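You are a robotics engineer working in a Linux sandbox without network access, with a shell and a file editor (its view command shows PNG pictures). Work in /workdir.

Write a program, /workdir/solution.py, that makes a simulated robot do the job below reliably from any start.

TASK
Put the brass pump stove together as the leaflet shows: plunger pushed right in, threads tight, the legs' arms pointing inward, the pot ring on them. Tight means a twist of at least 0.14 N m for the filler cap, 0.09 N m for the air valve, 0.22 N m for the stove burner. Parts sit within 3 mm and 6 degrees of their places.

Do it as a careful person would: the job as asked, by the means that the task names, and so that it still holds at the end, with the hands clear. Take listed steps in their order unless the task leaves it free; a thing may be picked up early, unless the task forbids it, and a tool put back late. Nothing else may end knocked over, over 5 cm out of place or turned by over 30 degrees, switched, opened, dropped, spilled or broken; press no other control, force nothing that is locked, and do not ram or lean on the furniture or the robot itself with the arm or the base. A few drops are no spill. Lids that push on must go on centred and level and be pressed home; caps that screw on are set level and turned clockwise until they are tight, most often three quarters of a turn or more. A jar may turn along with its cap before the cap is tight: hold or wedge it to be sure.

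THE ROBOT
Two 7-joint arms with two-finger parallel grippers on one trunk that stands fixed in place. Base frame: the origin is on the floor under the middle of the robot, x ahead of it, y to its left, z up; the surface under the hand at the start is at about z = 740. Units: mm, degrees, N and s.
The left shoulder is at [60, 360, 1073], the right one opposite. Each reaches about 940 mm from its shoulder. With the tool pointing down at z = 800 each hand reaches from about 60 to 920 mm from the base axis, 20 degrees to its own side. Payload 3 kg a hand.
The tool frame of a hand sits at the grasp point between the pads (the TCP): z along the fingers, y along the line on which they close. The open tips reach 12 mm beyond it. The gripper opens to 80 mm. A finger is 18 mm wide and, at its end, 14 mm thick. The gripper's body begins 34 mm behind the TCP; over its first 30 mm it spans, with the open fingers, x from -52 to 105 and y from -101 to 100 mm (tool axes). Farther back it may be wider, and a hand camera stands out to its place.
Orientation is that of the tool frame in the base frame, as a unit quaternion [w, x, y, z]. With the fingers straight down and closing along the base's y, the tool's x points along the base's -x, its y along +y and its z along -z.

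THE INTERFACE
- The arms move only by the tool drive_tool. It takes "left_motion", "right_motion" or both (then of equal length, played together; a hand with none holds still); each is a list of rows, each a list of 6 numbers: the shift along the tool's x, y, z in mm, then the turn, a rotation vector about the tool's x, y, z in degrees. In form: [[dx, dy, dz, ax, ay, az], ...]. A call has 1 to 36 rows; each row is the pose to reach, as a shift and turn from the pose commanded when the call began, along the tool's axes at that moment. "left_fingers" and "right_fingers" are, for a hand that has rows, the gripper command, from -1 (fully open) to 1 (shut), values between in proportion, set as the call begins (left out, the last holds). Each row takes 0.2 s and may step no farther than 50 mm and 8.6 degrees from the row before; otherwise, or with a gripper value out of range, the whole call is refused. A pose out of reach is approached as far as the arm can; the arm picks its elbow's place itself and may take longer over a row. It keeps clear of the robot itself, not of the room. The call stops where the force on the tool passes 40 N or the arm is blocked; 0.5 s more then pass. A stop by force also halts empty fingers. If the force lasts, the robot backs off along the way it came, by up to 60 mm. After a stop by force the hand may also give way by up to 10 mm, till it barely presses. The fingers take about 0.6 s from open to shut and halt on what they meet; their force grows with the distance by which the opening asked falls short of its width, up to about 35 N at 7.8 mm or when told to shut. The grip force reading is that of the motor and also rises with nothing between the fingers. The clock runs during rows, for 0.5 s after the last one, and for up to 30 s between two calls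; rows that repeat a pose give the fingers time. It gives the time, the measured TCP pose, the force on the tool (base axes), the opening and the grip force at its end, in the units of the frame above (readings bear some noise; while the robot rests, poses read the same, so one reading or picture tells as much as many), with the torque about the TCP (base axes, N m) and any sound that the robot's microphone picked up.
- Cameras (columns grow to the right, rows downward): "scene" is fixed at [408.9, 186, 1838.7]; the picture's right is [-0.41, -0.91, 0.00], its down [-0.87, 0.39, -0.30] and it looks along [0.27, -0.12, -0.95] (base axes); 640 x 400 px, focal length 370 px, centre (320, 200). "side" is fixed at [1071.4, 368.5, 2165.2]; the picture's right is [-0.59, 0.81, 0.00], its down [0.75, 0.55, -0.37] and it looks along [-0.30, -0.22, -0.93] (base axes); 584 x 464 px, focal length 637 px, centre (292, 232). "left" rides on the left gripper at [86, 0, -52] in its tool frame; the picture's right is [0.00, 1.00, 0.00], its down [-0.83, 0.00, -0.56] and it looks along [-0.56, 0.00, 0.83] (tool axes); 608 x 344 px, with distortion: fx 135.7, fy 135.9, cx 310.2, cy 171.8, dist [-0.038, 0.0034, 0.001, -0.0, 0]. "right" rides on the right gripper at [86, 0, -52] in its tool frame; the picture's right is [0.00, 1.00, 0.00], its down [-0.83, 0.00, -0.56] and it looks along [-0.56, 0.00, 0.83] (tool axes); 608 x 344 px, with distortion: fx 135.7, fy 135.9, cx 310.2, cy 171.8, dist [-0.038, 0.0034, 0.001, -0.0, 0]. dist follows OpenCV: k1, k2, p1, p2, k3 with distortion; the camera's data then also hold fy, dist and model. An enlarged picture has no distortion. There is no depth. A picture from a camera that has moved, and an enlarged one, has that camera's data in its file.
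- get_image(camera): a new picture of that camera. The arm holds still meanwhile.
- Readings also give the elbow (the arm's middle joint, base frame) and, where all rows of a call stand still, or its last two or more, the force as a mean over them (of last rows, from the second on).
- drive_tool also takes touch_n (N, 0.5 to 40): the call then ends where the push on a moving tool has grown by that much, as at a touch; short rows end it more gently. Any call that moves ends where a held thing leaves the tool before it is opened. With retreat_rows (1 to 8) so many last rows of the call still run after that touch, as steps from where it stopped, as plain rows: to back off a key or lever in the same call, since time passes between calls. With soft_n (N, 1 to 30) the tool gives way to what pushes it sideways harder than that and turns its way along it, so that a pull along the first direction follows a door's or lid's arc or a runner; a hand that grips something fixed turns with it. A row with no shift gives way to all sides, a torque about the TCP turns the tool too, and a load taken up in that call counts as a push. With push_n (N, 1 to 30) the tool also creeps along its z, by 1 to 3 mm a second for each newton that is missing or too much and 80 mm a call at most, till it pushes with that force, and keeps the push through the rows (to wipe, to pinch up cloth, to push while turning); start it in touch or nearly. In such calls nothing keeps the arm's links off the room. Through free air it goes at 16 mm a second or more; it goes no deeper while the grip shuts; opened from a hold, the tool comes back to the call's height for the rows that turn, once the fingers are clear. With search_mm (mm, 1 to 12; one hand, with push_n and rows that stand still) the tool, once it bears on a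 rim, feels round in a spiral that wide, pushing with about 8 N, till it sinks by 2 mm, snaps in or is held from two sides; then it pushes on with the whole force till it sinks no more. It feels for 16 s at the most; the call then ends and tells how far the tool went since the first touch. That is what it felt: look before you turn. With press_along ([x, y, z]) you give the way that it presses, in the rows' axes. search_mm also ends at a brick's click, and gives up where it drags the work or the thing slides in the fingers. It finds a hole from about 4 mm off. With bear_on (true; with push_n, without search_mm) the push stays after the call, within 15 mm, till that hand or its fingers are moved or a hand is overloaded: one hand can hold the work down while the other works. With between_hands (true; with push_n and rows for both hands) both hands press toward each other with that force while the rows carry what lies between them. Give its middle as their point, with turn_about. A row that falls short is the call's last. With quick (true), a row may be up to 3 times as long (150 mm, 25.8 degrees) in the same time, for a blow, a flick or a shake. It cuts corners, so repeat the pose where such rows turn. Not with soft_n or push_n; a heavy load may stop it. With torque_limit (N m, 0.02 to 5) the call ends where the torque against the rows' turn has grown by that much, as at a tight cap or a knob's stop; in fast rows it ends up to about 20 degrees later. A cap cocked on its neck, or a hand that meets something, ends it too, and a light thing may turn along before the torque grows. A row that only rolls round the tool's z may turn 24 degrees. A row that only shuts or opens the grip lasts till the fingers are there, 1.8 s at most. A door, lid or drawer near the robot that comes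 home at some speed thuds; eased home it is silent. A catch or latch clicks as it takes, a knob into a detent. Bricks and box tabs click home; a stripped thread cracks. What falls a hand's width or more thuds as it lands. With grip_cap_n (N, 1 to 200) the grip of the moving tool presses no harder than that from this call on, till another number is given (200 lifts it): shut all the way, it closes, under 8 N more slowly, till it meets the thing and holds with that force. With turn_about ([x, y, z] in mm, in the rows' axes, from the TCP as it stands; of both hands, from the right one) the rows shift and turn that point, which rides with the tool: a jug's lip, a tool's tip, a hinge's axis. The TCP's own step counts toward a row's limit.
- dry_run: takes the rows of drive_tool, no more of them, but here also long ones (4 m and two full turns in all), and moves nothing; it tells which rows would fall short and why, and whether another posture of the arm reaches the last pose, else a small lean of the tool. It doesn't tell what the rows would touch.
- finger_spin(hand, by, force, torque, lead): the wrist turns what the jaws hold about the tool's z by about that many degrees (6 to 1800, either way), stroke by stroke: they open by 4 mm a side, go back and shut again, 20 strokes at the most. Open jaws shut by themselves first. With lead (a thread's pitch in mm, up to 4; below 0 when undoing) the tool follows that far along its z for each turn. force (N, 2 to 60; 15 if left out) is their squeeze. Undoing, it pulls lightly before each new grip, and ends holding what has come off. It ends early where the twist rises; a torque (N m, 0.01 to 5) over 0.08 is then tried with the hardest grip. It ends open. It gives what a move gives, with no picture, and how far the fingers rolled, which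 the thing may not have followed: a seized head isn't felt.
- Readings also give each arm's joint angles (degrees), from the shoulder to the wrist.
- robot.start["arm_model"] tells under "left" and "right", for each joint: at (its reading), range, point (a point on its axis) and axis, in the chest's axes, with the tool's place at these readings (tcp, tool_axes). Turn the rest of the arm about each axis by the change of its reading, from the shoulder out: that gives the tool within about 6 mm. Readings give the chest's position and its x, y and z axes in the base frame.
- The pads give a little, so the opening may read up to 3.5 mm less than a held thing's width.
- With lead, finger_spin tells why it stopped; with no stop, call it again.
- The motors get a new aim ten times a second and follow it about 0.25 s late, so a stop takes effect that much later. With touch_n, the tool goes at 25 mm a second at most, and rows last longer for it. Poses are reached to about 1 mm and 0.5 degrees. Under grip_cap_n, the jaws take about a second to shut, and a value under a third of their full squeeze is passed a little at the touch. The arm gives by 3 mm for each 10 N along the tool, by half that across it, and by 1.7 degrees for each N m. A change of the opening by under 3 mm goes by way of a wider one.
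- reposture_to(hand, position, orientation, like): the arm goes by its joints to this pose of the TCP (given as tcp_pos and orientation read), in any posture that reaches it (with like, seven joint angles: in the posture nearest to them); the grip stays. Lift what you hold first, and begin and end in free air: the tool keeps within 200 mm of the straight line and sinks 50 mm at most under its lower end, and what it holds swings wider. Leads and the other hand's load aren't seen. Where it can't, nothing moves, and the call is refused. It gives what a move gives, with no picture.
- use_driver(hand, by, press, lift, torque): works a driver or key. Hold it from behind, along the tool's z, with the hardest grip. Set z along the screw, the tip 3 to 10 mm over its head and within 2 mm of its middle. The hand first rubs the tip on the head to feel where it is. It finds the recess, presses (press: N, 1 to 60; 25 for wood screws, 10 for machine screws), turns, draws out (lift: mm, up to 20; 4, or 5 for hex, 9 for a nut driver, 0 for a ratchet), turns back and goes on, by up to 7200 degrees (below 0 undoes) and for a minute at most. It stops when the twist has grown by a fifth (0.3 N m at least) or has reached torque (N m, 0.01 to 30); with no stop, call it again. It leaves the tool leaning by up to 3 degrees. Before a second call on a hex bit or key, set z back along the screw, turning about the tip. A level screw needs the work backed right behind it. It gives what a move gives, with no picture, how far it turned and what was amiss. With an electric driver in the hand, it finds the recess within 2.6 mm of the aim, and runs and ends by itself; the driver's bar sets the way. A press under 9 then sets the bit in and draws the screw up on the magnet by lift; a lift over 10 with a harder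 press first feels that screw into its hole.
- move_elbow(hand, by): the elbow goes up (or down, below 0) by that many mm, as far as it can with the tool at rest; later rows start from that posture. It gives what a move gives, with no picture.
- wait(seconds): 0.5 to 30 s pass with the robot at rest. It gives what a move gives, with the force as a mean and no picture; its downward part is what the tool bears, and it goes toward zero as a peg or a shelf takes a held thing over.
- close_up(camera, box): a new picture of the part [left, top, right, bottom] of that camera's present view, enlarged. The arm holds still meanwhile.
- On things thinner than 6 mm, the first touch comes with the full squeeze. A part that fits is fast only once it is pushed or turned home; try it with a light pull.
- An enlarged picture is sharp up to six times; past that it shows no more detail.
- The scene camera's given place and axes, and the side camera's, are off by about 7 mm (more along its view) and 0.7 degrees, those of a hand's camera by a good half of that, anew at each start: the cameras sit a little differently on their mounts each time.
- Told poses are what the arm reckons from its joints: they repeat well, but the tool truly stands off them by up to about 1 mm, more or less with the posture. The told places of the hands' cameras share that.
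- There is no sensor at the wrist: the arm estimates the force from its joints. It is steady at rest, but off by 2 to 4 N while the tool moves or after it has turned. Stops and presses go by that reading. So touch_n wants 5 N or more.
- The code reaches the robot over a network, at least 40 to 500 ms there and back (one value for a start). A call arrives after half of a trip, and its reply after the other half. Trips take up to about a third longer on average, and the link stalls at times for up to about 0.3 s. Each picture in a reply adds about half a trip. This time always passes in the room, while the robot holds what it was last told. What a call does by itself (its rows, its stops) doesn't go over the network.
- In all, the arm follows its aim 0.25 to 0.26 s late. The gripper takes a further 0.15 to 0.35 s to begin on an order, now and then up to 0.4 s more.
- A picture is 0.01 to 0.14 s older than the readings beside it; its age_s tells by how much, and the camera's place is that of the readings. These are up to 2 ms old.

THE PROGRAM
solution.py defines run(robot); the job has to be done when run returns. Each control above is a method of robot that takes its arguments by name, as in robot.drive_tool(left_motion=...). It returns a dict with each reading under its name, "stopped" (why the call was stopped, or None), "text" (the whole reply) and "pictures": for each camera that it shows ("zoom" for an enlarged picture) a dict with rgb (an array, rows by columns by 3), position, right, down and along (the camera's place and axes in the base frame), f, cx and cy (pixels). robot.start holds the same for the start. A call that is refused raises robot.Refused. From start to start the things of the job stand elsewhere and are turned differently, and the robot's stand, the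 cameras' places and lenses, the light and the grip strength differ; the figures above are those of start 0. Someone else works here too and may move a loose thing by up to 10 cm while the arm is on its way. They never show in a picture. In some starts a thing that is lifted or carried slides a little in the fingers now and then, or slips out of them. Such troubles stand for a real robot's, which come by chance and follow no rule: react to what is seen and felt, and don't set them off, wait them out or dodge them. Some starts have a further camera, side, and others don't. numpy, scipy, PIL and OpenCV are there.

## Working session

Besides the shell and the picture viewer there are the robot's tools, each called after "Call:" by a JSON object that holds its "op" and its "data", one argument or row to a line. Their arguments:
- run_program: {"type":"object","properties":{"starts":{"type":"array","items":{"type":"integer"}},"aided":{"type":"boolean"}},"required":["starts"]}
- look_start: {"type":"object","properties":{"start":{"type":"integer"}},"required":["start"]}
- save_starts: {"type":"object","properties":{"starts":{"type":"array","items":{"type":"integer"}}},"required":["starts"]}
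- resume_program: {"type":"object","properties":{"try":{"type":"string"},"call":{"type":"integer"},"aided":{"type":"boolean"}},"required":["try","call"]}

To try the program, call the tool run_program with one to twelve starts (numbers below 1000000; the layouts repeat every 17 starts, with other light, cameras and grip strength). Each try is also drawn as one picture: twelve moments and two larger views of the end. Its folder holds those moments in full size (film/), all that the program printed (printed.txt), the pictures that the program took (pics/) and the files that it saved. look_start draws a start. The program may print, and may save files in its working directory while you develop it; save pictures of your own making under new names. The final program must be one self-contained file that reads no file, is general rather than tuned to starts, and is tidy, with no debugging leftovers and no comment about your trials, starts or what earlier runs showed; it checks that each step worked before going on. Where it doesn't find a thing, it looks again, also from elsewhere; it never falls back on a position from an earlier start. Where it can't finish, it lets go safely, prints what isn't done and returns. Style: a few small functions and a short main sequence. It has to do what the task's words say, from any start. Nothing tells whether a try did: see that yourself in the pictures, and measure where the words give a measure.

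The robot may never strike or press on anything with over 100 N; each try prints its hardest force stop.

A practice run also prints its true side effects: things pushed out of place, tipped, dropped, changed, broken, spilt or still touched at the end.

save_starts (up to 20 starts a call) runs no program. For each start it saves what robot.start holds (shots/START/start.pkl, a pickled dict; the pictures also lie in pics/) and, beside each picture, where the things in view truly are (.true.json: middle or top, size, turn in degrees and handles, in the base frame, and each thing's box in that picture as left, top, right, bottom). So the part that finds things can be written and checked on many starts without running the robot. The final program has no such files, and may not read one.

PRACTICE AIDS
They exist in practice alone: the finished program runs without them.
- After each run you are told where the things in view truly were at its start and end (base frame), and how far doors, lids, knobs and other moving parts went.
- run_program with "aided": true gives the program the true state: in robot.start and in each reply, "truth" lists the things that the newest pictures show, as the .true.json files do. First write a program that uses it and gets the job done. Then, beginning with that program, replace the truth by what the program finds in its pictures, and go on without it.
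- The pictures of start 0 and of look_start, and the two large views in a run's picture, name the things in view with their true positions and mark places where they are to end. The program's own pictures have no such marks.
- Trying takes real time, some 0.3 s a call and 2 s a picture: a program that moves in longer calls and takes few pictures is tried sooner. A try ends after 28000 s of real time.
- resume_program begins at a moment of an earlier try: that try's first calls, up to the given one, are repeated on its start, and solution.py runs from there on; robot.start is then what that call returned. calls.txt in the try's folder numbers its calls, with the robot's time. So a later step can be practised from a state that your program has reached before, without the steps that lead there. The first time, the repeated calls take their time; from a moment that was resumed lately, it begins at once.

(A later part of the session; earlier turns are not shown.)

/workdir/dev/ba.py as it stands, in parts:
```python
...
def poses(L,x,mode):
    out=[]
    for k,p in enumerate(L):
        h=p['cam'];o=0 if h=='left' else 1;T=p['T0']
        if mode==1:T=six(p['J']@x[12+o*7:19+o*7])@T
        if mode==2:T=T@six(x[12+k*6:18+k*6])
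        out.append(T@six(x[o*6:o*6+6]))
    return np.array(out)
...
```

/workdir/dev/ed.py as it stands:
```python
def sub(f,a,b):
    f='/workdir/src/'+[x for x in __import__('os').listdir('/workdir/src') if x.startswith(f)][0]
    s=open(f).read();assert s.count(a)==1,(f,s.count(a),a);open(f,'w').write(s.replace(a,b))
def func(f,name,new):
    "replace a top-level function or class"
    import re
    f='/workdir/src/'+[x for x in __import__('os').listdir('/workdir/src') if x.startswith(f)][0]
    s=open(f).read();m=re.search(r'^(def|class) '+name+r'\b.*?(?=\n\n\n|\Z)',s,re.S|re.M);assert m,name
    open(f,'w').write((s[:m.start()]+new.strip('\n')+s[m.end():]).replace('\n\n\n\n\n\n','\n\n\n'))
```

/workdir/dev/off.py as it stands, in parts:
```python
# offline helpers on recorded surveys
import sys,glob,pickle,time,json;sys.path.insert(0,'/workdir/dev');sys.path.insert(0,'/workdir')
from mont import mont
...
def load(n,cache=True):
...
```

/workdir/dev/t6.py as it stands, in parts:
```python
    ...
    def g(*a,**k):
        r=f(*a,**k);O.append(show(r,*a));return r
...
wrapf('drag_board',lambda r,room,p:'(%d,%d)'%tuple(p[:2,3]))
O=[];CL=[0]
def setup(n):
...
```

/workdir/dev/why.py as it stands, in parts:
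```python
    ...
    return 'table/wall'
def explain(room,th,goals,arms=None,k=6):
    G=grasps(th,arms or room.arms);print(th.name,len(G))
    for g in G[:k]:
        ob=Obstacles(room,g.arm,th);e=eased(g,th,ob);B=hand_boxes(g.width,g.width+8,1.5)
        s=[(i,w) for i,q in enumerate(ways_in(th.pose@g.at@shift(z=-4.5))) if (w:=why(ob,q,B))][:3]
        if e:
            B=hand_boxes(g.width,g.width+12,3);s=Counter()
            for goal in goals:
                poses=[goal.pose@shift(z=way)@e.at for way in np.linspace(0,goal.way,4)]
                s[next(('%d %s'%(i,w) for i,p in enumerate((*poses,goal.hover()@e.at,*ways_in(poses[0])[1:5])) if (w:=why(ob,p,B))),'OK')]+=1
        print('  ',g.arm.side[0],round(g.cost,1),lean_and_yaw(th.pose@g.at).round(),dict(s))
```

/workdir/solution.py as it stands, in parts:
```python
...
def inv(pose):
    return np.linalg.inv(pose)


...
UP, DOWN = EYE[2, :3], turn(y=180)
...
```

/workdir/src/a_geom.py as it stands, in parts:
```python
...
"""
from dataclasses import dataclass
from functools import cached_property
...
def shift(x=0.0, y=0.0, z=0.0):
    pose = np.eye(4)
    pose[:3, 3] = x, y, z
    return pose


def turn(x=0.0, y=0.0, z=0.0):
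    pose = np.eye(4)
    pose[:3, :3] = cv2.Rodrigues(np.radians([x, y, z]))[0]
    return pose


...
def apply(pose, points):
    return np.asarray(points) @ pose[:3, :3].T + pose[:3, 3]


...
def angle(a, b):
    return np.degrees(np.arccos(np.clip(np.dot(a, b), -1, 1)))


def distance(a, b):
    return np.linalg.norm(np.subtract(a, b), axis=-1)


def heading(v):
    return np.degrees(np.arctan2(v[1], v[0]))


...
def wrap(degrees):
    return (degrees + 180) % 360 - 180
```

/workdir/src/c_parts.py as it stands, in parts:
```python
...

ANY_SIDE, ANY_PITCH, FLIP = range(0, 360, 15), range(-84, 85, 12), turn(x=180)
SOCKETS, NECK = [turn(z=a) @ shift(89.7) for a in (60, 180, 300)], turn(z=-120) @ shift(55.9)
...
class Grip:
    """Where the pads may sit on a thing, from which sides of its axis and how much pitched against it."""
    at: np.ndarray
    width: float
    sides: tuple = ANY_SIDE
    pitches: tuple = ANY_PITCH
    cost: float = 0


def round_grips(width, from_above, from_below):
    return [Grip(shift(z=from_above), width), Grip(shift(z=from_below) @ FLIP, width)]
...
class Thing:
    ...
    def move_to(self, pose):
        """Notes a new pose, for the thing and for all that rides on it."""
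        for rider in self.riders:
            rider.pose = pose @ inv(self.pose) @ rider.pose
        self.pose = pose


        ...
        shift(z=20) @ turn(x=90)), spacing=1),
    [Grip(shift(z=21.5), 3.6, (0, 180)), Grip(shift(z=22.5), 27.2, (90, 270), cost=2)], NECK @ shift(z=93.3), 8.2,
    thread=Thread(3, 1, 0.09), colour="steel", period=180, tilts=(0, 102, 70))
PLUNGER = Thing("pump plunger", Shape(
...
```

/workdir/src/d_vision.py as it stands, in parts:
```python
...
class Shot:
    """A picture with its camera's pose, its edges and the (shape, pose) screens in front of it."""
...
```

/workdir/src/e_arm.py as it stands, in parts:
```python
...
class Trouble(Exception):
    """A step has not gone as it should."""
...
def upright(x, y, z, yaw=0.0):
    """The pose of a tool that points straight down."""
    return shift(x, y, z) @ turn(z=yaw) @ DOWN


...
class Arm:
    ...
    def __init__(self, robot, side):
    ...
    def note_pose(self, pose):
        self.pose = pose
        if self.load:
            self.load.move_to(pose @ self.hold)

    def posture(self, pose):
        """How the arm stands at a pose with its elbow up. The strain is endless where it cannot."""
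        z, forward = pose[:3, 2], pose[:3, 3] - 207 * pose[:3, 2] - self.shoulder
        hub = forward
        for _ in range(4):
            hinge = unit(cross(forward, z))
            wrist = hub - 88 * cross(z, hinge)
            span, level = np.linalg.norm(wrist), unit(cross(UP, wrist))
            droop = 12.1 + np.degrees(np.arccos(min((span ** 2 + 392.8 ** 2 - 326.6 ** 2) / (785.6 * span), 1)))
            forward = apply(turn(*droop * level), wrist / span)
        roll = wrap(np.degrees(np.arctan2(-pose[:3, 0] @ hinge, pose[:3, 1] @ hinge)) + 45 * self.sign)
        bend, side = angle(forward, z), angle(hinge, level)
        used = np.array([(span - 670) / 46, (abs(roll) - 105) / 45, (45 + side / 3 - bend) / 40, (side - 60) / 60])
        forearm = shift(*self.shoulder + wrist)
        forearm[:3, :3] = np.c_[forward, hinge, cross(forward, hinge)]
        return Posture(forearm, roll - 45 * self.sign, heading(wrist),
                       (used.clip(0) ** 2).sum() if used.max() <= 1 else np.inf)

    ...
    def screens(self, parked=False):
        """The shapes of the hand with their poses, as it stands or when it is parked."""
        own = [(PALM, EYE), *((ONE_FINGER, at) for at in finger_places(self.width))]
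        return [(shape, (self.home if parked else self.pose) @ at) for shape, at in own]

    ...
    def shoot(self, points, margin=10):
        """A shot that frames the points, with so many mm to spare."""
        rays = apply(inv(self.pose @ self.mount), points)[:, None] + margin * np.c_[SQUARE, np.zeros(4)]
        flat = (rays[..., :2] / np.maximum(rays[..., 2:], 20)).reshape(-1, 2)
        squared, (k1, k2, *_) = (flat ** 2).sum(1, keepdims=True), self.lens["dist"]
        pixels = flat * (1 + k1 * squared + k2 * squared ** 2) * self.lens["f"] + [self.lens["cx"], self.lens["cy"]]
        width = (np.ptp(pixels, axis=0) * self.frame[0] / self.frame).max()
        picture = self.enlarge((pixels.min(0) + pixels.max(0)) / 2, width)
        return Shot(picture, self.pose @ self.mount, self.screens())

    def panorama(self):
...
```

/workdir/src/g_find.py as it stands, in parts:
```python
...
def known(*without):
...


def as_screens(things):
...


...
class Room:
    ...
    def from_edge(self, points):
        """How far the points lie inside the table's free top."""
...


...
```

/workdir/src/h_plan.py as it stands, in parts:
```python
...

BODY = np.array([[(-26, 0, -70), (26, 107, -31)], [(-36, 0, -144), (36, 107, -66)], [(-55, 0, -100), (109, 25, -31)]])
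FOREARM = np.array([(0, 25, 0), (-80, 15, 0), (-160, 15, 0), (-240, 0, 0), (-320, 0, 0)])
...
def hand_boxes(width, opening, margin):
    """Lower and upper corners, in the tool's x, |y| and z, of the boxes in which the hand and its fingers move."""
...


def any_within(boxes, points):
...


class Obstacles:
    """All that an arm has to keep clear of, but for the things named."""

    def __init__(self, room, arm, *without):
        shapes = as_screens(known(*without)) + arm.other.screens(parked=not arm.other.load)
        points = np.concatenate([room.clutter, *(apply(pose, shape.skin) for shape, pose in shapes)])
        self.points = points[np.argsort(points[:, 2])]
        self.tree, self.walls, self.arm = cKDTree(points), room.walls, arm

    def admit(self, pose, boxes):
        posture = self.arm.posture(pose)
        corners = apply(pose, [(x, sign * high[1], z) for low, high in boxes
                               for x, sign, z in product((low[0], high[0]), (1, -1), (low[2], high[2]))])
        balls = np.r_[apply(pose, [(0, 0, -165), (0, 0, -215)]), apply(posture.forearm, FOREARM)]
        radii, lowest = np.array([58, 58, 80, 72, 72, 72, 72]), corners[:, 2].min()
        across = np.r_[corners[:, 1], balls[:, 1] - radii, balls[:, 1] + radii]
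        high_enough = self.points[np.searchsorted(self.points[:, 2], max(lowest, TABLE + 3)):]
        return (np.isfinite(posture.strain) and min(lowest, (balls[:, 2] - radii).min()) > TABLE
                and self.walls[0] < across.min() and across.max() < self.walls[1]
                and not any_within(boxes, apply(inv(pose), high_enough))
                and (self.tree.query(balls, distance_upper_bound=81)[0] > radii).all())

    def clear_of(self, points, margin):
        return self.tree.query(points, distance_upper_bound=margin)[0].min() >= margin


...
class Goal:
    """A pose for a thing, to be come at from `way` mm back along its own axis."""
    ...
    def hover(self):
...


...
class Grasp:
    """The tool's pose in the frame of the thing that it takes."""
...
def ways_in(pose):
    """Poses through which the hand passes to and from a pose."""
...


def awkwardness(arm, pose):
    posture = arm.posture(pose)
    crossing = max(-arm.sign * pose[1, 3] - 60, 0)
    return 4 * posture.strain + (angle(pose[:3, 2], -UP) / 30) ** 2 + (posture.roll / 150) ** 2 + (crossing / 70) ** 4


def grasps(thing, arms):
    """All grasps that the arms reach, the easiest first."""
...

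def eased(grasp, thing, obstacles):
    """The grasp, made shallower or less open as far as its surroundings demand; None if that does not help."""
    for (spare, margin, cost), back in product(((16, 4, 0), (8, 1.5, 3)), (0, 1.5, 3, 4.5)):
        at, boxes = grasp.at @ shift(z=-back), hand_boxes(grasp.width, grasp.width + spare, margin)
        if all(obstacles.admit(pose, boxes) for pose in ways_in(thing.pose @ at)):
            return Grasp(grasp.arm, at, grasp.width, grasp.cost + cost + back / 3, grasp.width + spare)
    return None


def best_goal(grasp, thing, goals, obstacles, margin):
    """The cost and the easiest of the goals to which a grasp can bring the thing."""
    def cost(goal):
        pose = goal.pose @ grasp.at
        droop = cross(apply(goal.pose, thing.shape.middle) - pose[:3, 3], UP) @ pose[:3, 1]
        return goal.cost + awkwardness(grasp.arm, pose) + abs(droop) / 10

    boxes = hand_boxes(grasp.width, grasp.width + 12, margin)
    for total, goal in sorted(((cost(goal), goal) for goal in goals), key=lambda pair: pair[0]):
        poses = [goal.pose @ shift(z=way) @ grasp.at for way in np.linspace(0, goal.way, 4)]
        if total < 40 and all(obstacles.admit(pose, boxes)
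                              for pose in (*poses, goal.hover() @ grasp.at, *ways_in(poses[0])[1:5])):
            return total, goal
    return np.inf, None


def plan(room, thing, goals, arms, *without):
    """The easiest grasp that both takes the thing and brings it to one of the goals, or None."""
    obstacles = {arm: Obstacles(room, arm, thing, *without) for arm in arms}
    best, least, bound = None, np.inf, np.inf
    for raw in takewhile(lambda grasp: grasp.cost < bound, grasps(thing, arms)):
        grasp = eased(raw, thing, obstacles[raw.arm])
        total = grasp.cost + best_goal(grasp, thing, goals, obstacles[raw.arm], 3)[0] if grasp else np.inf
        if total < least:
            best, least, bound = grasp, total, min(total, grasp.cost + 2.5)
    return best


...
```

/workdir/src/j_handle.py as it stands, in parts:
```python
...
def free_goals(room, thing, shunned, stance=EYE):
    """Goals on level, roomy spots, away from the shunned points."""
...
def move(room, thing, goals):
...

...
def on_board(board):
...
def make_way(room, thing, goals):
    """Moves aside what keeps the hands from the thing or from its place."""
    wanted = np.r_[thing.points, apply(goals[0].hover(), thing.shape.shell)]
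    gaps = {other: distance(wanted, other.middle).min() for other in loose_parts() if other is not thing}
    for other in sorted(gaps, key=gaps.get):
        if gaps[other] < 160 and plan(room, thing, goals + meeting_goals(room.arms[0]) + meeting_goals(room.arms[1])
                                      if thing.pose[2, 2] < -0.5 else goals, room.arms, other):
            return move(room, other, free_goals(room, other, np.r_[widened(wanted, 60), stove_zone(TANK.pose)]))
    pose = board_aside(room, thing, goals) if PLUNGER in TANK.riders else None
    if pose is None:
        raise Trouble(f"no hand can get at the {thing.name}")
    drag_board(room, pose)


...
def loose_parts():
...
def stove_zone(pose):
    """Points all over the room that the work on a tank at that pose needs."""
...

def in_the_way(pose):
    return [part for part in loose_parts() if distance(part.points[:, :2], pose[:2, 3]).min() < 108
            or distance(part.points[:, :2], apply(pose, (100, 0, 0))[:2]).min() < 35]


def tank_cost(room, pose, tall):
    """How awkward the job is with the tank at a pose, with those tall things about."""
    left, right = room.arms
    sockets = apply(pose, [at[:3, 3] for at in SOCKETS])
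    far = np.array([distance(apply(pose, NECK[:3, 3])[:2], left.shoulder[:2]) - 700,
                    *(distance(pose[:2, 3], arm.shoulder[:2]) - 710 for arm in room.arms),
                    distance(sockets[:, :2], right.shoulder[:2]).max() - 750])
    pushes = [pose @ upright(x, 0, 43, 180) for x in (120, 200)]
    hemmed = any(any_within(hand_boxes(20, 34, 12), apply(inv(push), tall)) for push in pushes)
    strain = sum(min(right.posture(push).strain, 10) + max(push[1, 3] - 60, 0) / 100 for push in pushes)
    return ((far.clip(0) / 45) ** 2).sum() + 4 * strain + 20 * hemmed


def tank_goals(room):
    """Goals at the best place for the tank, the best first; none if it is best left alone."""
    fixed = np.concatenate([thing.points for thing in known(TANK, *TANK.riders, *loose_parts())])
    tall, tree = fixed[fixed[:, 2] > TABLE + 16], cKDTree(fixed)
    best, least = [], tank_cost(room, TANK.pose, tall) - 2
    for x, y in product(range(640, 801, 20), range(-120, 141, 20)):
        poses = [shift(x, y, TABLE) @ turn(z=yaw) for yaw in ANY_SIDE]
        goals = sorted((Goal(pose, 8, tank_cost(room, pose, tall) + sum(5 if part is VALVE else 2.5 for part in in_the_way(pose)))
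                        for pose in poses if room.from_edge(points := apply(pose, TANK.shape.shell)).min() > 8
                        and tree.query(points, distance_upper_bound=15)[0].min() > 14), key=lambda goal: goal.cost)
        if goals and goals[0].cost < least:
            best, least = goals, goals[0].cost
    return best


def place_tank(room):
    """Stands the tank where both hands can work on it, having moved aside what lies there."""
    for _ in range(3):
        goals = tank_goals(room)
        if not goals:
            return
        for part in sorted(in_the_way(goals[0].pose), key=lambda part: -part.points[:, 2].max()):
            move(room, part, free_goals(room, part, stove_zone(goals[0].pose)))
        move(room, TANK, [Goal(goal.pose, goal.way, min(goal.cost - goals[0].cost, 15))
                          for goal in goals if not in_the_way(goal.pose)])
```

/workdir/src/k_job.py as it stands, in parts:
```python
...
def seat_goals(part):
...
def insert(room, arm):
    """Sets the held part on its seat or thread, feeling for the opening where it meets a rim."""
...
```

```bash
cd /workdir; cat > /tmp/e1.py <<'EOF'
import sys;sys.path.insert(0,'/workdir/dev')
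from ed import *
sub('h','''BODY = np.array([[(-26, 0, -70), (26, 107, -31)], [(-36, 0, -144), (36, 107, -66)], [(-55, 0, -100), (109, 25, -31)]])''',
'''BODY = np.array([[(-26, 0, -70), (26, 107, -31)], [(-36, 0, -144), (36, 107, -66)], [(-54, 0, -74), (-26, 25, -32)],
                 [(26, 0, -100), (73, 25, -52)], [(63, 0, -75), (109, 25, -31)]])''')
sub('h','''    def admit(self, pose, boxes):
        posture = self.arm.posture(pose)
''','''    def admit(self, pose, boxes, must_reach=True):
        posture = self.arm.posture(pose)
        if must_reach and np.isinf(posture.strain):
            return False
''')
sub('h','''        return (np.isfinite(posture.strain) and min(lowest, (balls[:, 2] - radii).min()) > TABLE
''','''        return (min(lowest, (balls[:, 2] - radii).min()) > TABLE
''')
sub('h','''    def clear_of(self, points, margin):''','''    def let_in(self, pose, boxes):
        """Whether the hand can come to a pose along its own axis, and leave it upward."""
        near = [pose @ shift(z=-back) for back in (0, 20, STAND_OFF)]
        return (all(self.admit(p, boxes) for p in (*near, shift(z=STAND_OFF) @ pose))
                and all(self.admit(shift(z=rise) @ p, boxes, False) for rise in (25, 75, 130) for p in near[::2]))

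    def clear_of(self, points, margin):''')
func('h','ways_in','')
sub('h','if all(obstacles.admit(pose, boxes) for pose in ways_in(thing.pose @ at)):','if obstacles.let_in(thing.pose @ at, boxes):')
sub('h','''        poses = [goal.pose @ shift(z=way) @ grasp.at for way in np.linspace(0, goal.way, 4)]
        if total < 40 and all(obstacles.admit(pose, boxes)
                              for pose in (*poses, goal.hover() @ grasp.at, *ways_in(poses[0])[1:5])):
''','''        poses = [goal.hover(), *(goal.pose @ shift(z=goal.way * k / 3) for k in (1, 2, 3))]
        if (total < 40 and obstacles.let_in(goal.pose @ grasp.at, boxes)
                and all(obstacles.admit(pose @ grasp.at, boxes) for pose in poses)):
''')
sub('e','(span - 670) / 46','(span - 670) / 48')
sub('c','range(-84, 85, 12)','range(-84, 85, 6)')
func('j','in_the_way','''def in_the_way(pose):
    """The loose parts that a tank at that pose would stand on or hem in."""
    def near(part, point, gap):
        return distance(part.points[:, :2], apply(pose, point)[:2]).min() < gap

    return [part for part in loose_parts() if near(part, (0, 0, 0), 112 if part.pose[2, 2] > 0.99 else 135)
            or near(part, (100, 0, 0), 35) or part is BURNER and near(part, (160, 0, 0), 110)]''')
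func('j','tank_cost','''def tank_cost(room, pose):
    """How awkward the job is with the tank at a pose."""
    left, right = (arm.shoulder[:2] for arm in room.arms)
    sockets = apply(pose, [at[:3, 3] for at in SOCKETS])
    far = np.array([distance(apply(pose, NECK[:3, 3])[:2], left) - 700, *distance(pose[:2, 3], [left, right]) - 720,
                    distance(sockets[:, :2], right).max() - 755, apply(pose, (200, 0, 0))[1] - 40])
    return ((far.clip(0) / 45) ** 2).sum() + (wrap(heading(pose[:3, 0]) + 110) / 45) ** 4''')
func('j','tank_goals','''def tank_goals(room):
    """Goals at the best place for the tank, the best first; none if it is best left alone."""
    fixed = Obstacles(room, room.arms[1], TANK, *loose_parts())

    def stands_free(pose):
        points = apply(pose, TANK.shape.shell)
        return room.from_edge(points).min() > 8 and fixed.clear_of(points, 14)

    def cost(pose):
        clearing = sum(6 if part is VALVE or part.pose[2, 2] < 0.5 else 2.5 for part in in_the_way(pose))
        return tank_cost(room, pose) + (0 if pose is TANK.pose else 2 + clearing)

    places = product(range(640, 801, 20), range(-120, 141, 20), ANY_SIDE)
    for pose in sorted([TANK.pose, *(shift(x, y, TABLE) @ turn(z=yaw) for x, y, yaw in places)], key=cost):
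        pushes = (pose @ upright(x, 0, 43, 180) for x in (120, 160, 200))
        if (pose is TANK.pose or stands_free(pose)) and all(fixed.let_in(p, hand_boxes(20, 34, 10)) for p in pushes):
            return [Goal(pose @ turn(z=yaw), 8, abs(yaw) / 8) for yaw in sorted(range(-180, 180, 15), key=abs)
                    if pose is not TANK.pose and stands_free(pose @ turn(z=yaw))]
    raise Trouble("there is no place to work on the tank")''')
func('j','place_tank','''def place_tank(room):
    """Stands the tank where both hands can work on it, having moved aside what lies there."""
    for _ in range(3):
        if not (goals := tank_goals(room)):
            return
        for part in sorted(in_the_way(goals[0].pose), key=lambda part: -part.points[:, 2].max()):
            move(room, part, free_goals(room, part, stove_zone(goals[0].pose)))
        move(room, TANK, [goal for goal in goals if not in_the_way(goal.pose)])''')
EOF
python /tmp/e1.py; sed -i 's/\*ways_in(poses\[0\])\[1:5\]/*ways_in(poses[0])/; s/^def explain/def ways_in(p):return [p,p@shift(z=-20),p@shift(z=-45),shift(z=45)@p,*(shift(z=r)@q for r in(25,75,130) for q in(p,p@shift(z=-45)))]\ndef explain/' dev/why.py; cd dev; export OMP_NUM_THREADS=1; (timeout 550 python t6.py 0 1 2 3 4 5 6 7 8 > /tmp/a.txt 2>&1 & timeout 550 python t6.py 9 10 11 12 13 14 15 16 > /tmp/b.txt 2>&1; wait); cat /tmp/a.txt /tmp/b.txt | uniq | cut -c1-400
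```

```text
0 cpu20 sim786 burn:L>(640,172,0) dish:R>(720,-500,-45) tank:L^23>^23(660,-60,-120) cap:L^17>^12 valv:R^11!>^12 plun:R>^14 dish:R burn:L ring:R spre:R 1:R^7>^6 2:R^7>^5 3:R^7>^6 pot:L>
1 cpu14 sim739 tank:L>(660,60,-90) cap:L^5>^6 valv:L burn:R>(768,-404,90) plun:R dish:L burn:R ring:R spre:R^23>^23 1:R^13>^11 2:R^13>^11 3:R^13>^12 pot:L>
2 cpu11 sim377 burn:R>(704,-500,-45) tank:L^12>^11(660,-20,-105) cap:L 
   Trouble: no hand can get at the air valve. 
   Trouble: no hand can get at the air valve.
3 cpu12 sim714 tank:L^12>^11(660,60,-90) cap:L^13!>^35 valv:L plun:R dish:L burn:R ring:R spre:R 1:R^7>^5 2:R^7>^5 3:R^7>^5 pot:L>
4 cpu6 sim286 tank:R>(660,20,-90) cap:L 
   Trouble: no hand can get at the air valve. 
   Trouble: no hand can get at the air valve.
5 cpu25 sim772 burn:R^18>^54(656,-484,0) tank:R^35>^35(660,60,-120) cap:L valv:L plun:R>^15 dish:L^8>^24 burn:R ring:R spre:R^17>^17 1:R^7>^5 2:R^13>^11 3:R^7>^5 pot:L>
6 cpu12 sim695 tank:L^11>^11(720,-20,-90) cap:L valv:L plun:R dish:L burn:L ring:R spre:R 1:R^7>^6 2:R^7>^6 3:R^7>^5 pot:L>
7 cpu21 sim790 burn:R>(720,-500,0) spre:L>(656,204,0) tank:L^23>^23(660,-40,-120) cap:L^33 valv:L plun:R>^14 dish:L burn:R ring:R spre:L 1:R 2:R^7>^5 3:R^7>^5 pot:L>
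8 cpu19 sim761 burn:L>(768,204,0) tank:L^35>^35(660,20,-75) cap:L^16>^17 valv:L plun:R dish:L burn:L ring:R spre:L^17>^17 1:R^7>^6 2:R^7>^6 3:R^7>^5 pot:L>
```

```bash
cd /workdir/dev; export OMP_NUM_THREADS=1; cat /tmp/b.txt | tail -3; cat > /tmp/w.py <<'EOF'
import sys;sys.path.insert(0,'/workdir/dev')
from why import *
for n in (2,4,11):
    r,room=setup(n);TANK.pose=shift(660,0,740)@turn(z=-105)
    explain(room,VALVE,seat_goals(VALVE))
    print(GRATE_BOARD.pose[:2,3],POT_RING.pose[:3,3],VALVE.pose[:3,3],room.clutter[room.clutter[:,2]<745][:,0].min())
EOF
python /tmp/w.py; timeout -s INT 100 python t6.py 9 2>&1 | grep -v '^    ' | tail -12
```

```text
air valve 4
   l 10.8 [  3. -30.   6.] {0: 'box7:boar', 1: 'box7:boar', 4: 'box7:pot'}
   l 11.8 [   3.  -30. -174.] {0: 'box5:pot'}
   l 13.1 [  4. -36.   6.] {0: 'box6:pot', 1: 'box7:boar', 2: 'reach'}
   l 14.0 [   4.  -36. -174.] {0: 'box5:boar', 2: 'reach', 5: 'reach'}
[765.73 280.31] [810.28 280.01 762.06] [921. 236. 740.] 988.0
air valve 0
[753.59 354.12] [798.63 351.9  761.96] [921. 293. 740.] 1000.0
air valve 0
[776.58 330.42] [863.68 206.48 749.04] [873.  65. 740.] 1020.0
  File "/workdir/src/k_job.py", line 143, in persist
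  File "/workdir/src/k_job.py", line 114, in fit_part
  File "/workdir/src/j_handle.py", line 161, in make_way
  File "/workdir/src/j_handle.py", line 146, in board_aside
  File "/workdir/src/h_plan.py", line 128, in plan
  File "/workdir/src/h_plan.py", line 102, in eased
  File "/workdir/src/h_plan.py", line 51, in let_in
  File "/workdir/src/h_plan.py", line 51, in <genexpr>
  File "/workdir/src/h_plan.py", line 45, in admit
  File "/workdir/src/h_plan.py", line 20, in any_within
KeyboardInterrupt
```

```bash
cd /workdir; cat > /tmp/e2.py <<'EOF'
import sys;sys.path.insert(0,'/workdir/dev')
from ed import *
sub('a','from dataclasses import dataclass','from dataclasses import dataclass, replace')
sub('c','''    """Where the pads may sit on a thing, from which sides of its axis and how much pitched against it."""''',
'''    """Where the pads may sit on a thing, from which sides of its axis and how much pitched against it.

    The hand may come in askew by the `skews`, which the thing takes up by turning as the fingers shut.
    """''')
sub('c','''    pitches: tuple = ANY_PITCH
    cost: float = 0
''','''    pitches: tuple = ANY_PITCH
    cost: float = 0
    skews: tuple = (0,)
''')
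sub('c','''    [Grip(shift(z=21.5), 3.6, (0, 180)), Grip(shift(z=22.5), 27.2, (90, 270), cost=2)], NECK @ shift(z=93.3), 8.2,
    thread''','''    [Grip(shift(z=21.5), 3.6, (0, 180), skews=range(-32, 33, 8)), Grip(shift(z=22.5), 27.2, (90, 270), cost=4)],
    NECK @ shift(z=93.3), 8.2, thread''')
sub('h','''    cost: float
    opening: float = 80
''','''    cost: float
    skew: float = 0
    opening: float = 80
''')
func('h','grasps','''def grasps(thing, goals, arms):
    """All grasps that the arms reach and that need no upturned hand at the goals, the easiest first."""
    found, ups = [], np.array([goal.pose[2, :3] for goal in goals])
    for grip in thing.grips:
        fingers = hand_boxes(grip.width + 3, grip.width + 16, 0)
        for side, pitch in product(grip.sides, grip.pitches):
            at = grip.at @ turn(z=side) @ DOWN @ turn(y=pitch) @ inv(PADS)
            upturned = max((thing.pose @ at)[2, 2], (ups @ at[:3, 2]).min()) > 0.2
            if upturned or any_within(fingers, apply(inv(at), thing.shape.skin)):
                continue
            for arm, skew in product(arms, grip.skews):
                cost = grip.cost + abs(pitch) / 12 + (pitch / 30) ** 2 + abs(skew) / 6
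                pose = turn(z=skew) @ at
                found.append(Grasp(arm, pose, grip.width, cost + awkwardness(arm, thing.pose @ pose), skew))
    return sorted((grasp for grasp in found if grasp.cost < 60), key=lambda grasp: grasp.cost)''')
func('h','eased','''def eased(grasp, thing, obstacles):
    """The grasp, made shallower or less open as far as its surroundings demand; None if that does not help."""
    for (spare, margin, cost), back in product(((16, 4, 0), (8, 1.5, 3)), (0, 1.5, 3, 4.5)):
        at, opening = grasp.at @ shift(z=-back), grasp.width + spare + abs(grasp.skew) / 3
        if obstacles.let_in(thing.pose @ at, hand_boxes(grasp.width, opening, margin)):
            return replace(grasp, at=at, cost=grasp.cost + cost + back / 3, opening=opening)
    return None''')
sub('h','grasps(thing, arms)):','grasps(thing, goals, arms)):')
sub('j','for other in loose_parts() if other is not thing}','for other in (*loose_parts(), POT_RING) if other is not thing}')
EOF
python /tmp/e2.py; sed -i 's/G=grasps(th,arms/G=grasps(th,goals,arms/' dev/why.py; sed -i 's/^O=\[\];CL=\[0\]/O=[];CL=[0]\ndef once(room,step,*things):\n    try:return step(room,*things) or True\n    except Trouble as e:O.append("TROUBLE "+str(e))\noff.persist=once/' dev/t6.py; cd dev; export OMP_NUM_THREADS=1; cat > t6all.sh <<'EOF'
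export OMP_NUM_THREADS=1; cd /workdir/dev; echo "$@" | tr ' ' '\n' | xargs -P2 -I{} sh -c 'timeout 150 python t6.py {} 2>&1 | tail -4 | grep . || echo {} timeout'
EOF
sh t6all.sh 2 4 9 10 11 12 13 14 15 16
```

```text
4 cpu7 sim223 tank:R>(660,20,-90) cap:L TROUBLE no hand can get at the air valve
2 cpu30 sim831 burn:R>(704,-500,-45) tank:L^12>^11(660,-20,-105) cap:L pot:L>(752,492,90) valv:L^29>^30 plun:R>^15 dish:L burn:R ring:R boar:R (725,-401) spre:R^17>^18 1:R 2:R 3:R^8>^6 pot:L>
9 cpu24 sim612 dish:L>(768,444,45) tank:R^23>^23(660,-20,-105) cap:L valv:L^5>^6 plun:R>^15 dish:L burn:R^13>^59 ring:R spre:R^11>^79 TROUBLE the other hand cannot take the flame spreader
11 cpu6 sim217 tank:L>(660,20,-90) cap:L^4>^6 TROUBLE no hand can get at the air valve
10 cpu12 sim709 tank:L>(660,-40,-120) cap:L valv:L plun:R>^15 dish:L burn:R ring:R spre:R^5>^5 1:R^7>^5 2:R^7>^5 3:R^7>^6 pot:L>
13 cpu12 sim296 TROUBLE the burner cannot be moved cap:L^11>^11 valv:L^11>^11 TROUBLE the burner cannot be moved
12 cpu17 sim87 burn:R^6>^90 TROUBLE the other hand cannot take the burner TROUBLE no hand can get at the filler cap
14 cpu22 sim596 tank:L>(660,-40,-120) cap:L^7>^24 valv:L plun:R>^14 dish:L boar:R (748,-356) burn:R^35>^35 ring:R spre:R^18>^74 TROUBLE the other hand cannot take the flame spreader
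15 cpu27 sim576 burn:R>(720,-388,-45) tank:L^11>^11(660,20,-120) cap:L valv:L^5>^5 plun:R>^14 dish:L burn:R ring:R TROUBLE no hand can get at the flame spreader
16 cpu16 sim143 tank:R^11>^11(660,-20,-105) cap:L^23>^69 TROUBLE the other hand cannot take the filler cap
```

```bash
cd /workdir/dev; export OMP_NUM_THREADS=1; cat > /tmp/w.py <<'EOF'
import sys;sys.path.insert(0,'/workdir/dev')
from why import *
for n in (4,11):
    r,room=setup(n);TANK.pose=shift(660,20,740)@turn(z=-90)
    explain(room,VALVE,seat_goals(VALVE),k=8)
r,room=setup(13);g=tank_goals(room);print(g[0].pose[:2,3],heading(g[0].pose[:3,0]));G=free_goals(room,BURNER,stove_zone(g[0].pose));print([x.pose[:2,3] for x in G[::8]]);explain(room,BURNER,G,k=5)
r,room=setup(15);TANK.pose=shift(660,20,740)@turn(z=-120);explain(room,SPREADER,seat_goals(SPREADER),k=10)
a=room.arms[0]
for d in (840,850,860,870,880):
    print(d,[(o,[l for l in range(12,60,3) if np.isfinite(a.posture(shift(60+d,360,760)@turn(z=o)@turn(y=-l)@upright(0,0,0,yaw)).strain)][::99]) for yaw in (0,180) for o in (-30,-15,0,15,30)])
EOF
python /tmp/w.py; python - <<'EOF'
import pickle
p=pickle.load(open('/workdir/shots/0/start.pkl','rb'));print(p['arm_model']['left']['range'],p['arm_model']['right']['range'])
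EOF
```

```text
air valve 2
   l 34.0 [-59. -59. 135.] {0: 'box3:boar', 1: 'box2:boar', 2: 'box0:pot'}
   l 34.7 [-59. -59. -45.] {0: 'box3:boar', 1: 'box2:boar', 2: 'box0:pot'}
air valve 1
   l 32.7 [  31.  -78. -158.] {0: 'box4:tank', 1: 'box4:tank', 2: 'box4:tank'}
[660. -20.] -105.0
[array([ 640., -468.]), array([ 640., -484.]), array([ 640., -516.]), array([ 640., -532.]), array([ 624., -484.]), array([ 624., -516.])]
burner 168
   r 10.3 [ 9. 21. 17.] {0: 'box5:tank', 1: 'box5:tank', 4: 'box5:tank'}
   r 10.3 [-2. 13. 10.] {0: 'box5:tank', 1: 'box5:tank'}
   r 10.4 [11. 16. 16.] {0: 'box5:tank'}
   l 10.5 [-28.  17.  -4.] {0: 'box3:tank', 1: 'box3:tank', 2: 'box2:tank'}
   l 10.7 [-15.  11.   4.] {0: 'box3:tank', 1: 'box3:tank', 4: 'box3:tank'}
flame spreader 38
   r 7.1 [  7. -23.  17.] {0: 'box0:boar', 1: 'box3:1', 2: 'box3:1'}
   r 7.3 [ 13. -20.  32.] {0: 'box0:boar', 1: 'box4:1', 2: 'box3:1'}
   r 8.0 [  9. -29.  17.] {0: 'box0:boar', 1: 'box3:1', 2: 'box3:1'}
   r 8.4 [ 16. -25.  32.] {0: 'box0:boar', 1: 'box4:1', 2: 'box3:1'}
   r 8.6 [  1. -30.   2.] {0: 'box0:boar', 1: 'box7:boar'}
   r 8.8 [ 22. -20.  47.] {0: 'box0:boar', 1: 'box4:1', 2: 'box4:1'}
   r 9.1 [ -7. -29. -13.] {0: 'box0:boar', 1: 'box7:tank', 2: 'box7:tank'}
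   r 9.5 [   1.  -30. -178.] {0: 'box0:boar'}
   r 9.6 [ -7. -29. 167.] {0: 'box0:boar'}
   r 9.6 [   7.  -23. -163.] {0: 'box0:boar', 1: 'box3:1', 2: 'box3:1'}
840 [(-30, [18]), (-15, [15]), (0, [15]), (15, [15]), (30, [18]), (-30, []), (-15, []), (0, [15]), (15, [15]), (30, [18])]
850 [(-30, [21]), (-15, [21]), (0, [18]), (15, [21]), (30, [21]), (-30, []), (-15, []), (0, [18]), (15, [21]), (30, [21])]
860 [(-30, [27]), (-15, [24]), (0, [24]), (15, [24]), (30, [27]), (-30, [42]), (-15, []), (0, [24]), (15, [24]), (30, [27])]
870 [(-30, [36]), (-15, [30]), (0, [27]), (15, [30]), (30, [36]), (-30, [45]), (-15, []), (0, [27]), (15, [30]), (30, [36])]
880 [(-30, []), (-15, [36]), (0, [36]), (15, [36]), (30, []), (-30, []), (-15, []), (0, [36]), (15, [36]), (30, [])]
[[-164.0, 164.0], [-99.0, 99.0], [-164.0, 164.0], [6.0, 174.0], [-164.0, 164.0], [-33.0, 179.0], [-209.0, 119.0]] [[-164.0, 164.0], [-99.0, 99.0], [-164.0, 164.0], [6.0, 174.0], [-164.0, 164.0], [-33.0, 179.0], [-209.0, 119.0]]
```

```bash
cd /workdir; cat > /tmp/e3.py <<'EOF'
import sys;sys.path.insert(0,'/workdir/dev')
from ed import *
sub('c','''    [Grip(shift(z=21.5), 3.6, (0, 180), skews=range(-32, 33, 8)), Grip(shift(z=22.5), 27.2, (90, 270), cost=4)],
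''','''    [Grip(shift(z=21.5), 3.6, (0, 180)), Grip(shift(z=24), 3.6, (0, 180), cost=1, skews=range(-32, 33, 8)),
     Grip(shift(z=22.5), 27.2, (90, 270), cost=4)],
''')
EOF
python /tmp/e3.py; cd dev;  export OMP_NUM_THREADS=1; cat > /tmp/w.py <<'EOF'
import sys;sys.path.insert(0,'/workdir/dev')
from why import *
r,room=setup(16);TANK.pose=shift(660,-20,740)@turn(z=-105)
for g in room.arms:
  for sp in (0,90,180,270):
    P=shift(640,0,990)@turn(x=90*g.sign)@turn(z=sp);at=CAP.grips[1].at@DOWN@inv(PADS)
    g.load=CAP;g.hold=inv(at);g.width=29;g.note_pose(P@at);print(g.side,sp,g.pose[:3,0],round(awkwardness(g,g.pose),1),end=' ');explain(room,CAP,seat_goals(CAP),[g.other],k=2)
    print('   ',(q:=plan(room,CAP,seat_goals(CAP),[g.other])) and ((CAP.pose@q.at)[:3,[0,2]].T.ravel(),q.cost))
  g.load=None
EOF
python /tmp/w.py; sh t6all.sh 4 11
```

```text
left 0 [-1. -0.  0.] 11.2 filler cap 244
   r 8.4 [54. 10. 82.] {'0 reach': 9, '0 box0:tank': 4, '0 box3:tank': 5, '0 box3:room/arm': 6}
   r 8.4 [60.  9. 81.] {'0 reach': 6, '0 box0:tank': 7, '0 box3:tank': 2, '0 box3:room/arm': 9}
    None
left 90 [-0. -0. -1.] 11.9 filler cap 244
   r 8.4 [54. 10. 82.] {0: 'box0:room/arm', 4: 'box0:room/arm'}
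   r 8.4 [60.  9. 81.] {0: 'box0:room/arm', 4: 'box0:room/arm'}
    None
left 180 [ 1. -0. -0.] inf filler cap 244
   r 8.4 [54. 10. 82.] {'0 reach': 9, '0 box0:tank': 4, '0 box3:room/arm': 6, '0 box3:tank': 5}
   r 8.4 [60.  9. 81.] {'0 box0:tank': 7, '0 box3:room/arm': 9, '0 reach': 6, '0 box3:tank': 2}
    None
left 270 [ 0. -0.  1.] 11.1 filler cap 244
   r 8.4 [54. 10. 82.] {0: 'box0:room/arm', 4: 'box0:room/arm'}
   r 8.4 [60.  9. 81.] {0: 'box0:room/arm', 4: 'box0:room/arm'}
    None
right 0 [-1.  0. -0.] 11.2 filler cap 243
   l 8.4 [-54.  10. -82.] {'0 box0:tank': 11, '0 box7:room/arm': 1, '0 reach': 7, '0 box3:tank': 5}
   l 8.4 [-60.   9. -81.] {'0 box0:tank': 11, '0 box7:room/arm': 1, '0 reach': 7, '0 box3:tank': 2, '0 box3:room/arm': 3}
    None
right 90 [-0.  0.  1.] 11.1 filler cap 243
   l 8.4 [-54.  10. -82.] {0: 'box0:room/arm', 4: 'box0:room/arm'}
   l 8.4 [-60.   9. -81.] {0: 'box0:room/arm', 4: 'box0:room/arm'}
    None
right 180 [1. 0. 0.] inf filler cap 243
   l 8.4 [-54.  10. -82.] {'0 box0:tank': 11, '0 box3:tank': 5, '0 box7:room/arm': 1, '0 reach': 7}
   l 8.4 [-60.   9. -81.] {'0 box0:tank': 11, '0 box3:tank': 2, '0 box3:room/arm': 3, '0 box7:room/arm': 1, '0 reach': 7}
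    None
right 270 [ 0.  0. -1.] 11.9 filler cap 243
   l 8.4 [-54.  10. -82.] {0: 'box0:room/arm', 4: 'box0:room/arm'}
   l 8.4 [-60.   9. -81.] {0: 'box0:room/arm', 4: 'box0:room/arm'}
    None
4 cpu18 sim740 tank:R>(660,20,-90) cap:L valv:L^23>^23 plun:R>^14 dish:L burn:R^35>^35 ring:R spre:L^21>^11 1:R^7>^6 2:R^7>^6 3:R^7>^5 pot:L>
11 cpu27 sim552 tank:L>(660,20,-90) cap:L^4>^6 valv:L^29>^30 plun:R>^15 dish:L burn:R^5>^5 ring:R TROUBLE no hand can get at the flame spreader
```

```bash
cd /workdir; cat > /tmp/e4.py <<'EOF'
import sys;sys.path.insert(0,'/workdir/dev')
from ed import *
sub('h','''    def __init__(self, room, arm, *without):
        shapes = as_screens(known(*without)) + arm.other.screens(parked=not arm.other.load)''',
'''    def __init__(self, room, arm, *without, alone=False):
        shapes = as_screens(known(*without)) + arm.other.screens(parked=alone or not arm.other.load)''')
func('h','awkwardness','''def awkwardness(arm, pose):
    posture, lean = arm.posture(pose), angle(pose[:3, 2], -UP)
    crossing = max(-arm.sign * pose[1, 3] - 60, 0)
    return 4 * posture.strain + (min(lean, 40) / 30) ** 2 + lean / 90 + (posture.roll / 150) ** 2 + (crossing / 70) ** 4''')
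func('h','plan','''def plan(room, thing, goals, arms, *without):
    """The easiest grasp that both takes the thing and brings it to one of the goals, or None."""
    now, later = ({arm: Obstacles(room, arm, thing, *without, alone=alone) for arm in arms} for alone in (False, True))
    best, least, bound = None, np.inf, np.inf
    for raw in takewhile(lambda grasp: grasp.cost < bound, grasps(thing, goals, arms)):
        grasp = eased(raw, thing, now[raw.arm])
        total = grasp.cost + best_goal(grasp, thing, goals, later[raw.arm], 3)[0] if grasp else np.inf
        if total < least:
            best, least, bound = grasp, total, min(total, grasp.cost + 2.5)
    return best''')
sub('e','''        return Shot(picture, self.pose @ self.mount, self.screens())
''','''        return Shot(picture, self.pose @ self.mount, self.screens() + self.other.screens() * bool(self.other.load))
''')
EOF
python /tmp/e4.py; cd dev;  export OMP_NUM_THREADS=1; cat > /tmp/w.py <<'EOF'
import sys;sys.path.insert(0,'/workdir/dev')
from why import *
for n,dy in((11,-150),(15,-60)):
    r,room=setup(n);TANK.pose=shift(660,20,740)@turn(z=-90 if n==11 else -120)
    for p in PARTS[:6]:p.pose=TANK.pose@p.seat
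    TANK.riders=tuple(PARTS[:6]);b=BURNER_BOARD;b.riders=on_board(b);print([x.name for x in b.riders],room.from_edge(b.points).min(),room.from_edge(b.points+[0,dy,0]).min())
    b.move_to(shift(y=dy)@b.pose);explain(room,SPREADER,seat_goals(SPREADER),k=4)
EOF
python /tmp/w.py; sh t6all.sh 12 16
```

```text
['leg 1', 'leg 2', 'leg 3'] 57.577622535044355 51.12772168373385
flame spreader 9
   r 11.6 [  9. -35.  15.] {0: 'box7:boar', 1: 'box7:boar', 2: 'reach'}
   r 11.7 [  0. -36.   0.] {0: 'table/wall', 1: 'table/wall', 2: 'reach'}
   r 12.0 [ -9. -35. -15.] {0: 'table/wall', 1: 'table/wall'}
   r 12.0 [ 18. -31.  30.] {0: 'box7:boar', 1: 'box7:boar', 2: 'box4:1'}
['leg 1', 'leg 2', 'leg 3'] 58.60000000000002 58.60000000000002
flame spreader 38
   r 7.3 [  7. -23.  17.] {'0 box0:ring': 18, '0 reach': 6}
   r 7.6 [ 13. -20.  32.] {0: 'box7:boar'}
   r 8.3 [  9. -29.  17.] {0: 'table/wall'}
   r 8.7 [ 16. -25.  32.] {0: 'box7:boar', 1: 'box7:boar'}
12 cpu19 sim87 burn:R^6>^90 TROUBLE the other hand cannot take the burner TROUBLE no hand can get at the filler cap
16 cpu24 sim798 tank:R^11>^11(660,-20,-105) cap:L^5>^90 cap:R^89 valv:R burn:R>(704,-532,-90) plun:R>^14 dish:L burn:R ring:R spre:R^5>^5 1:R^7>^5 2:R^7>^6 3:R^7>^5 pot:L>
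```

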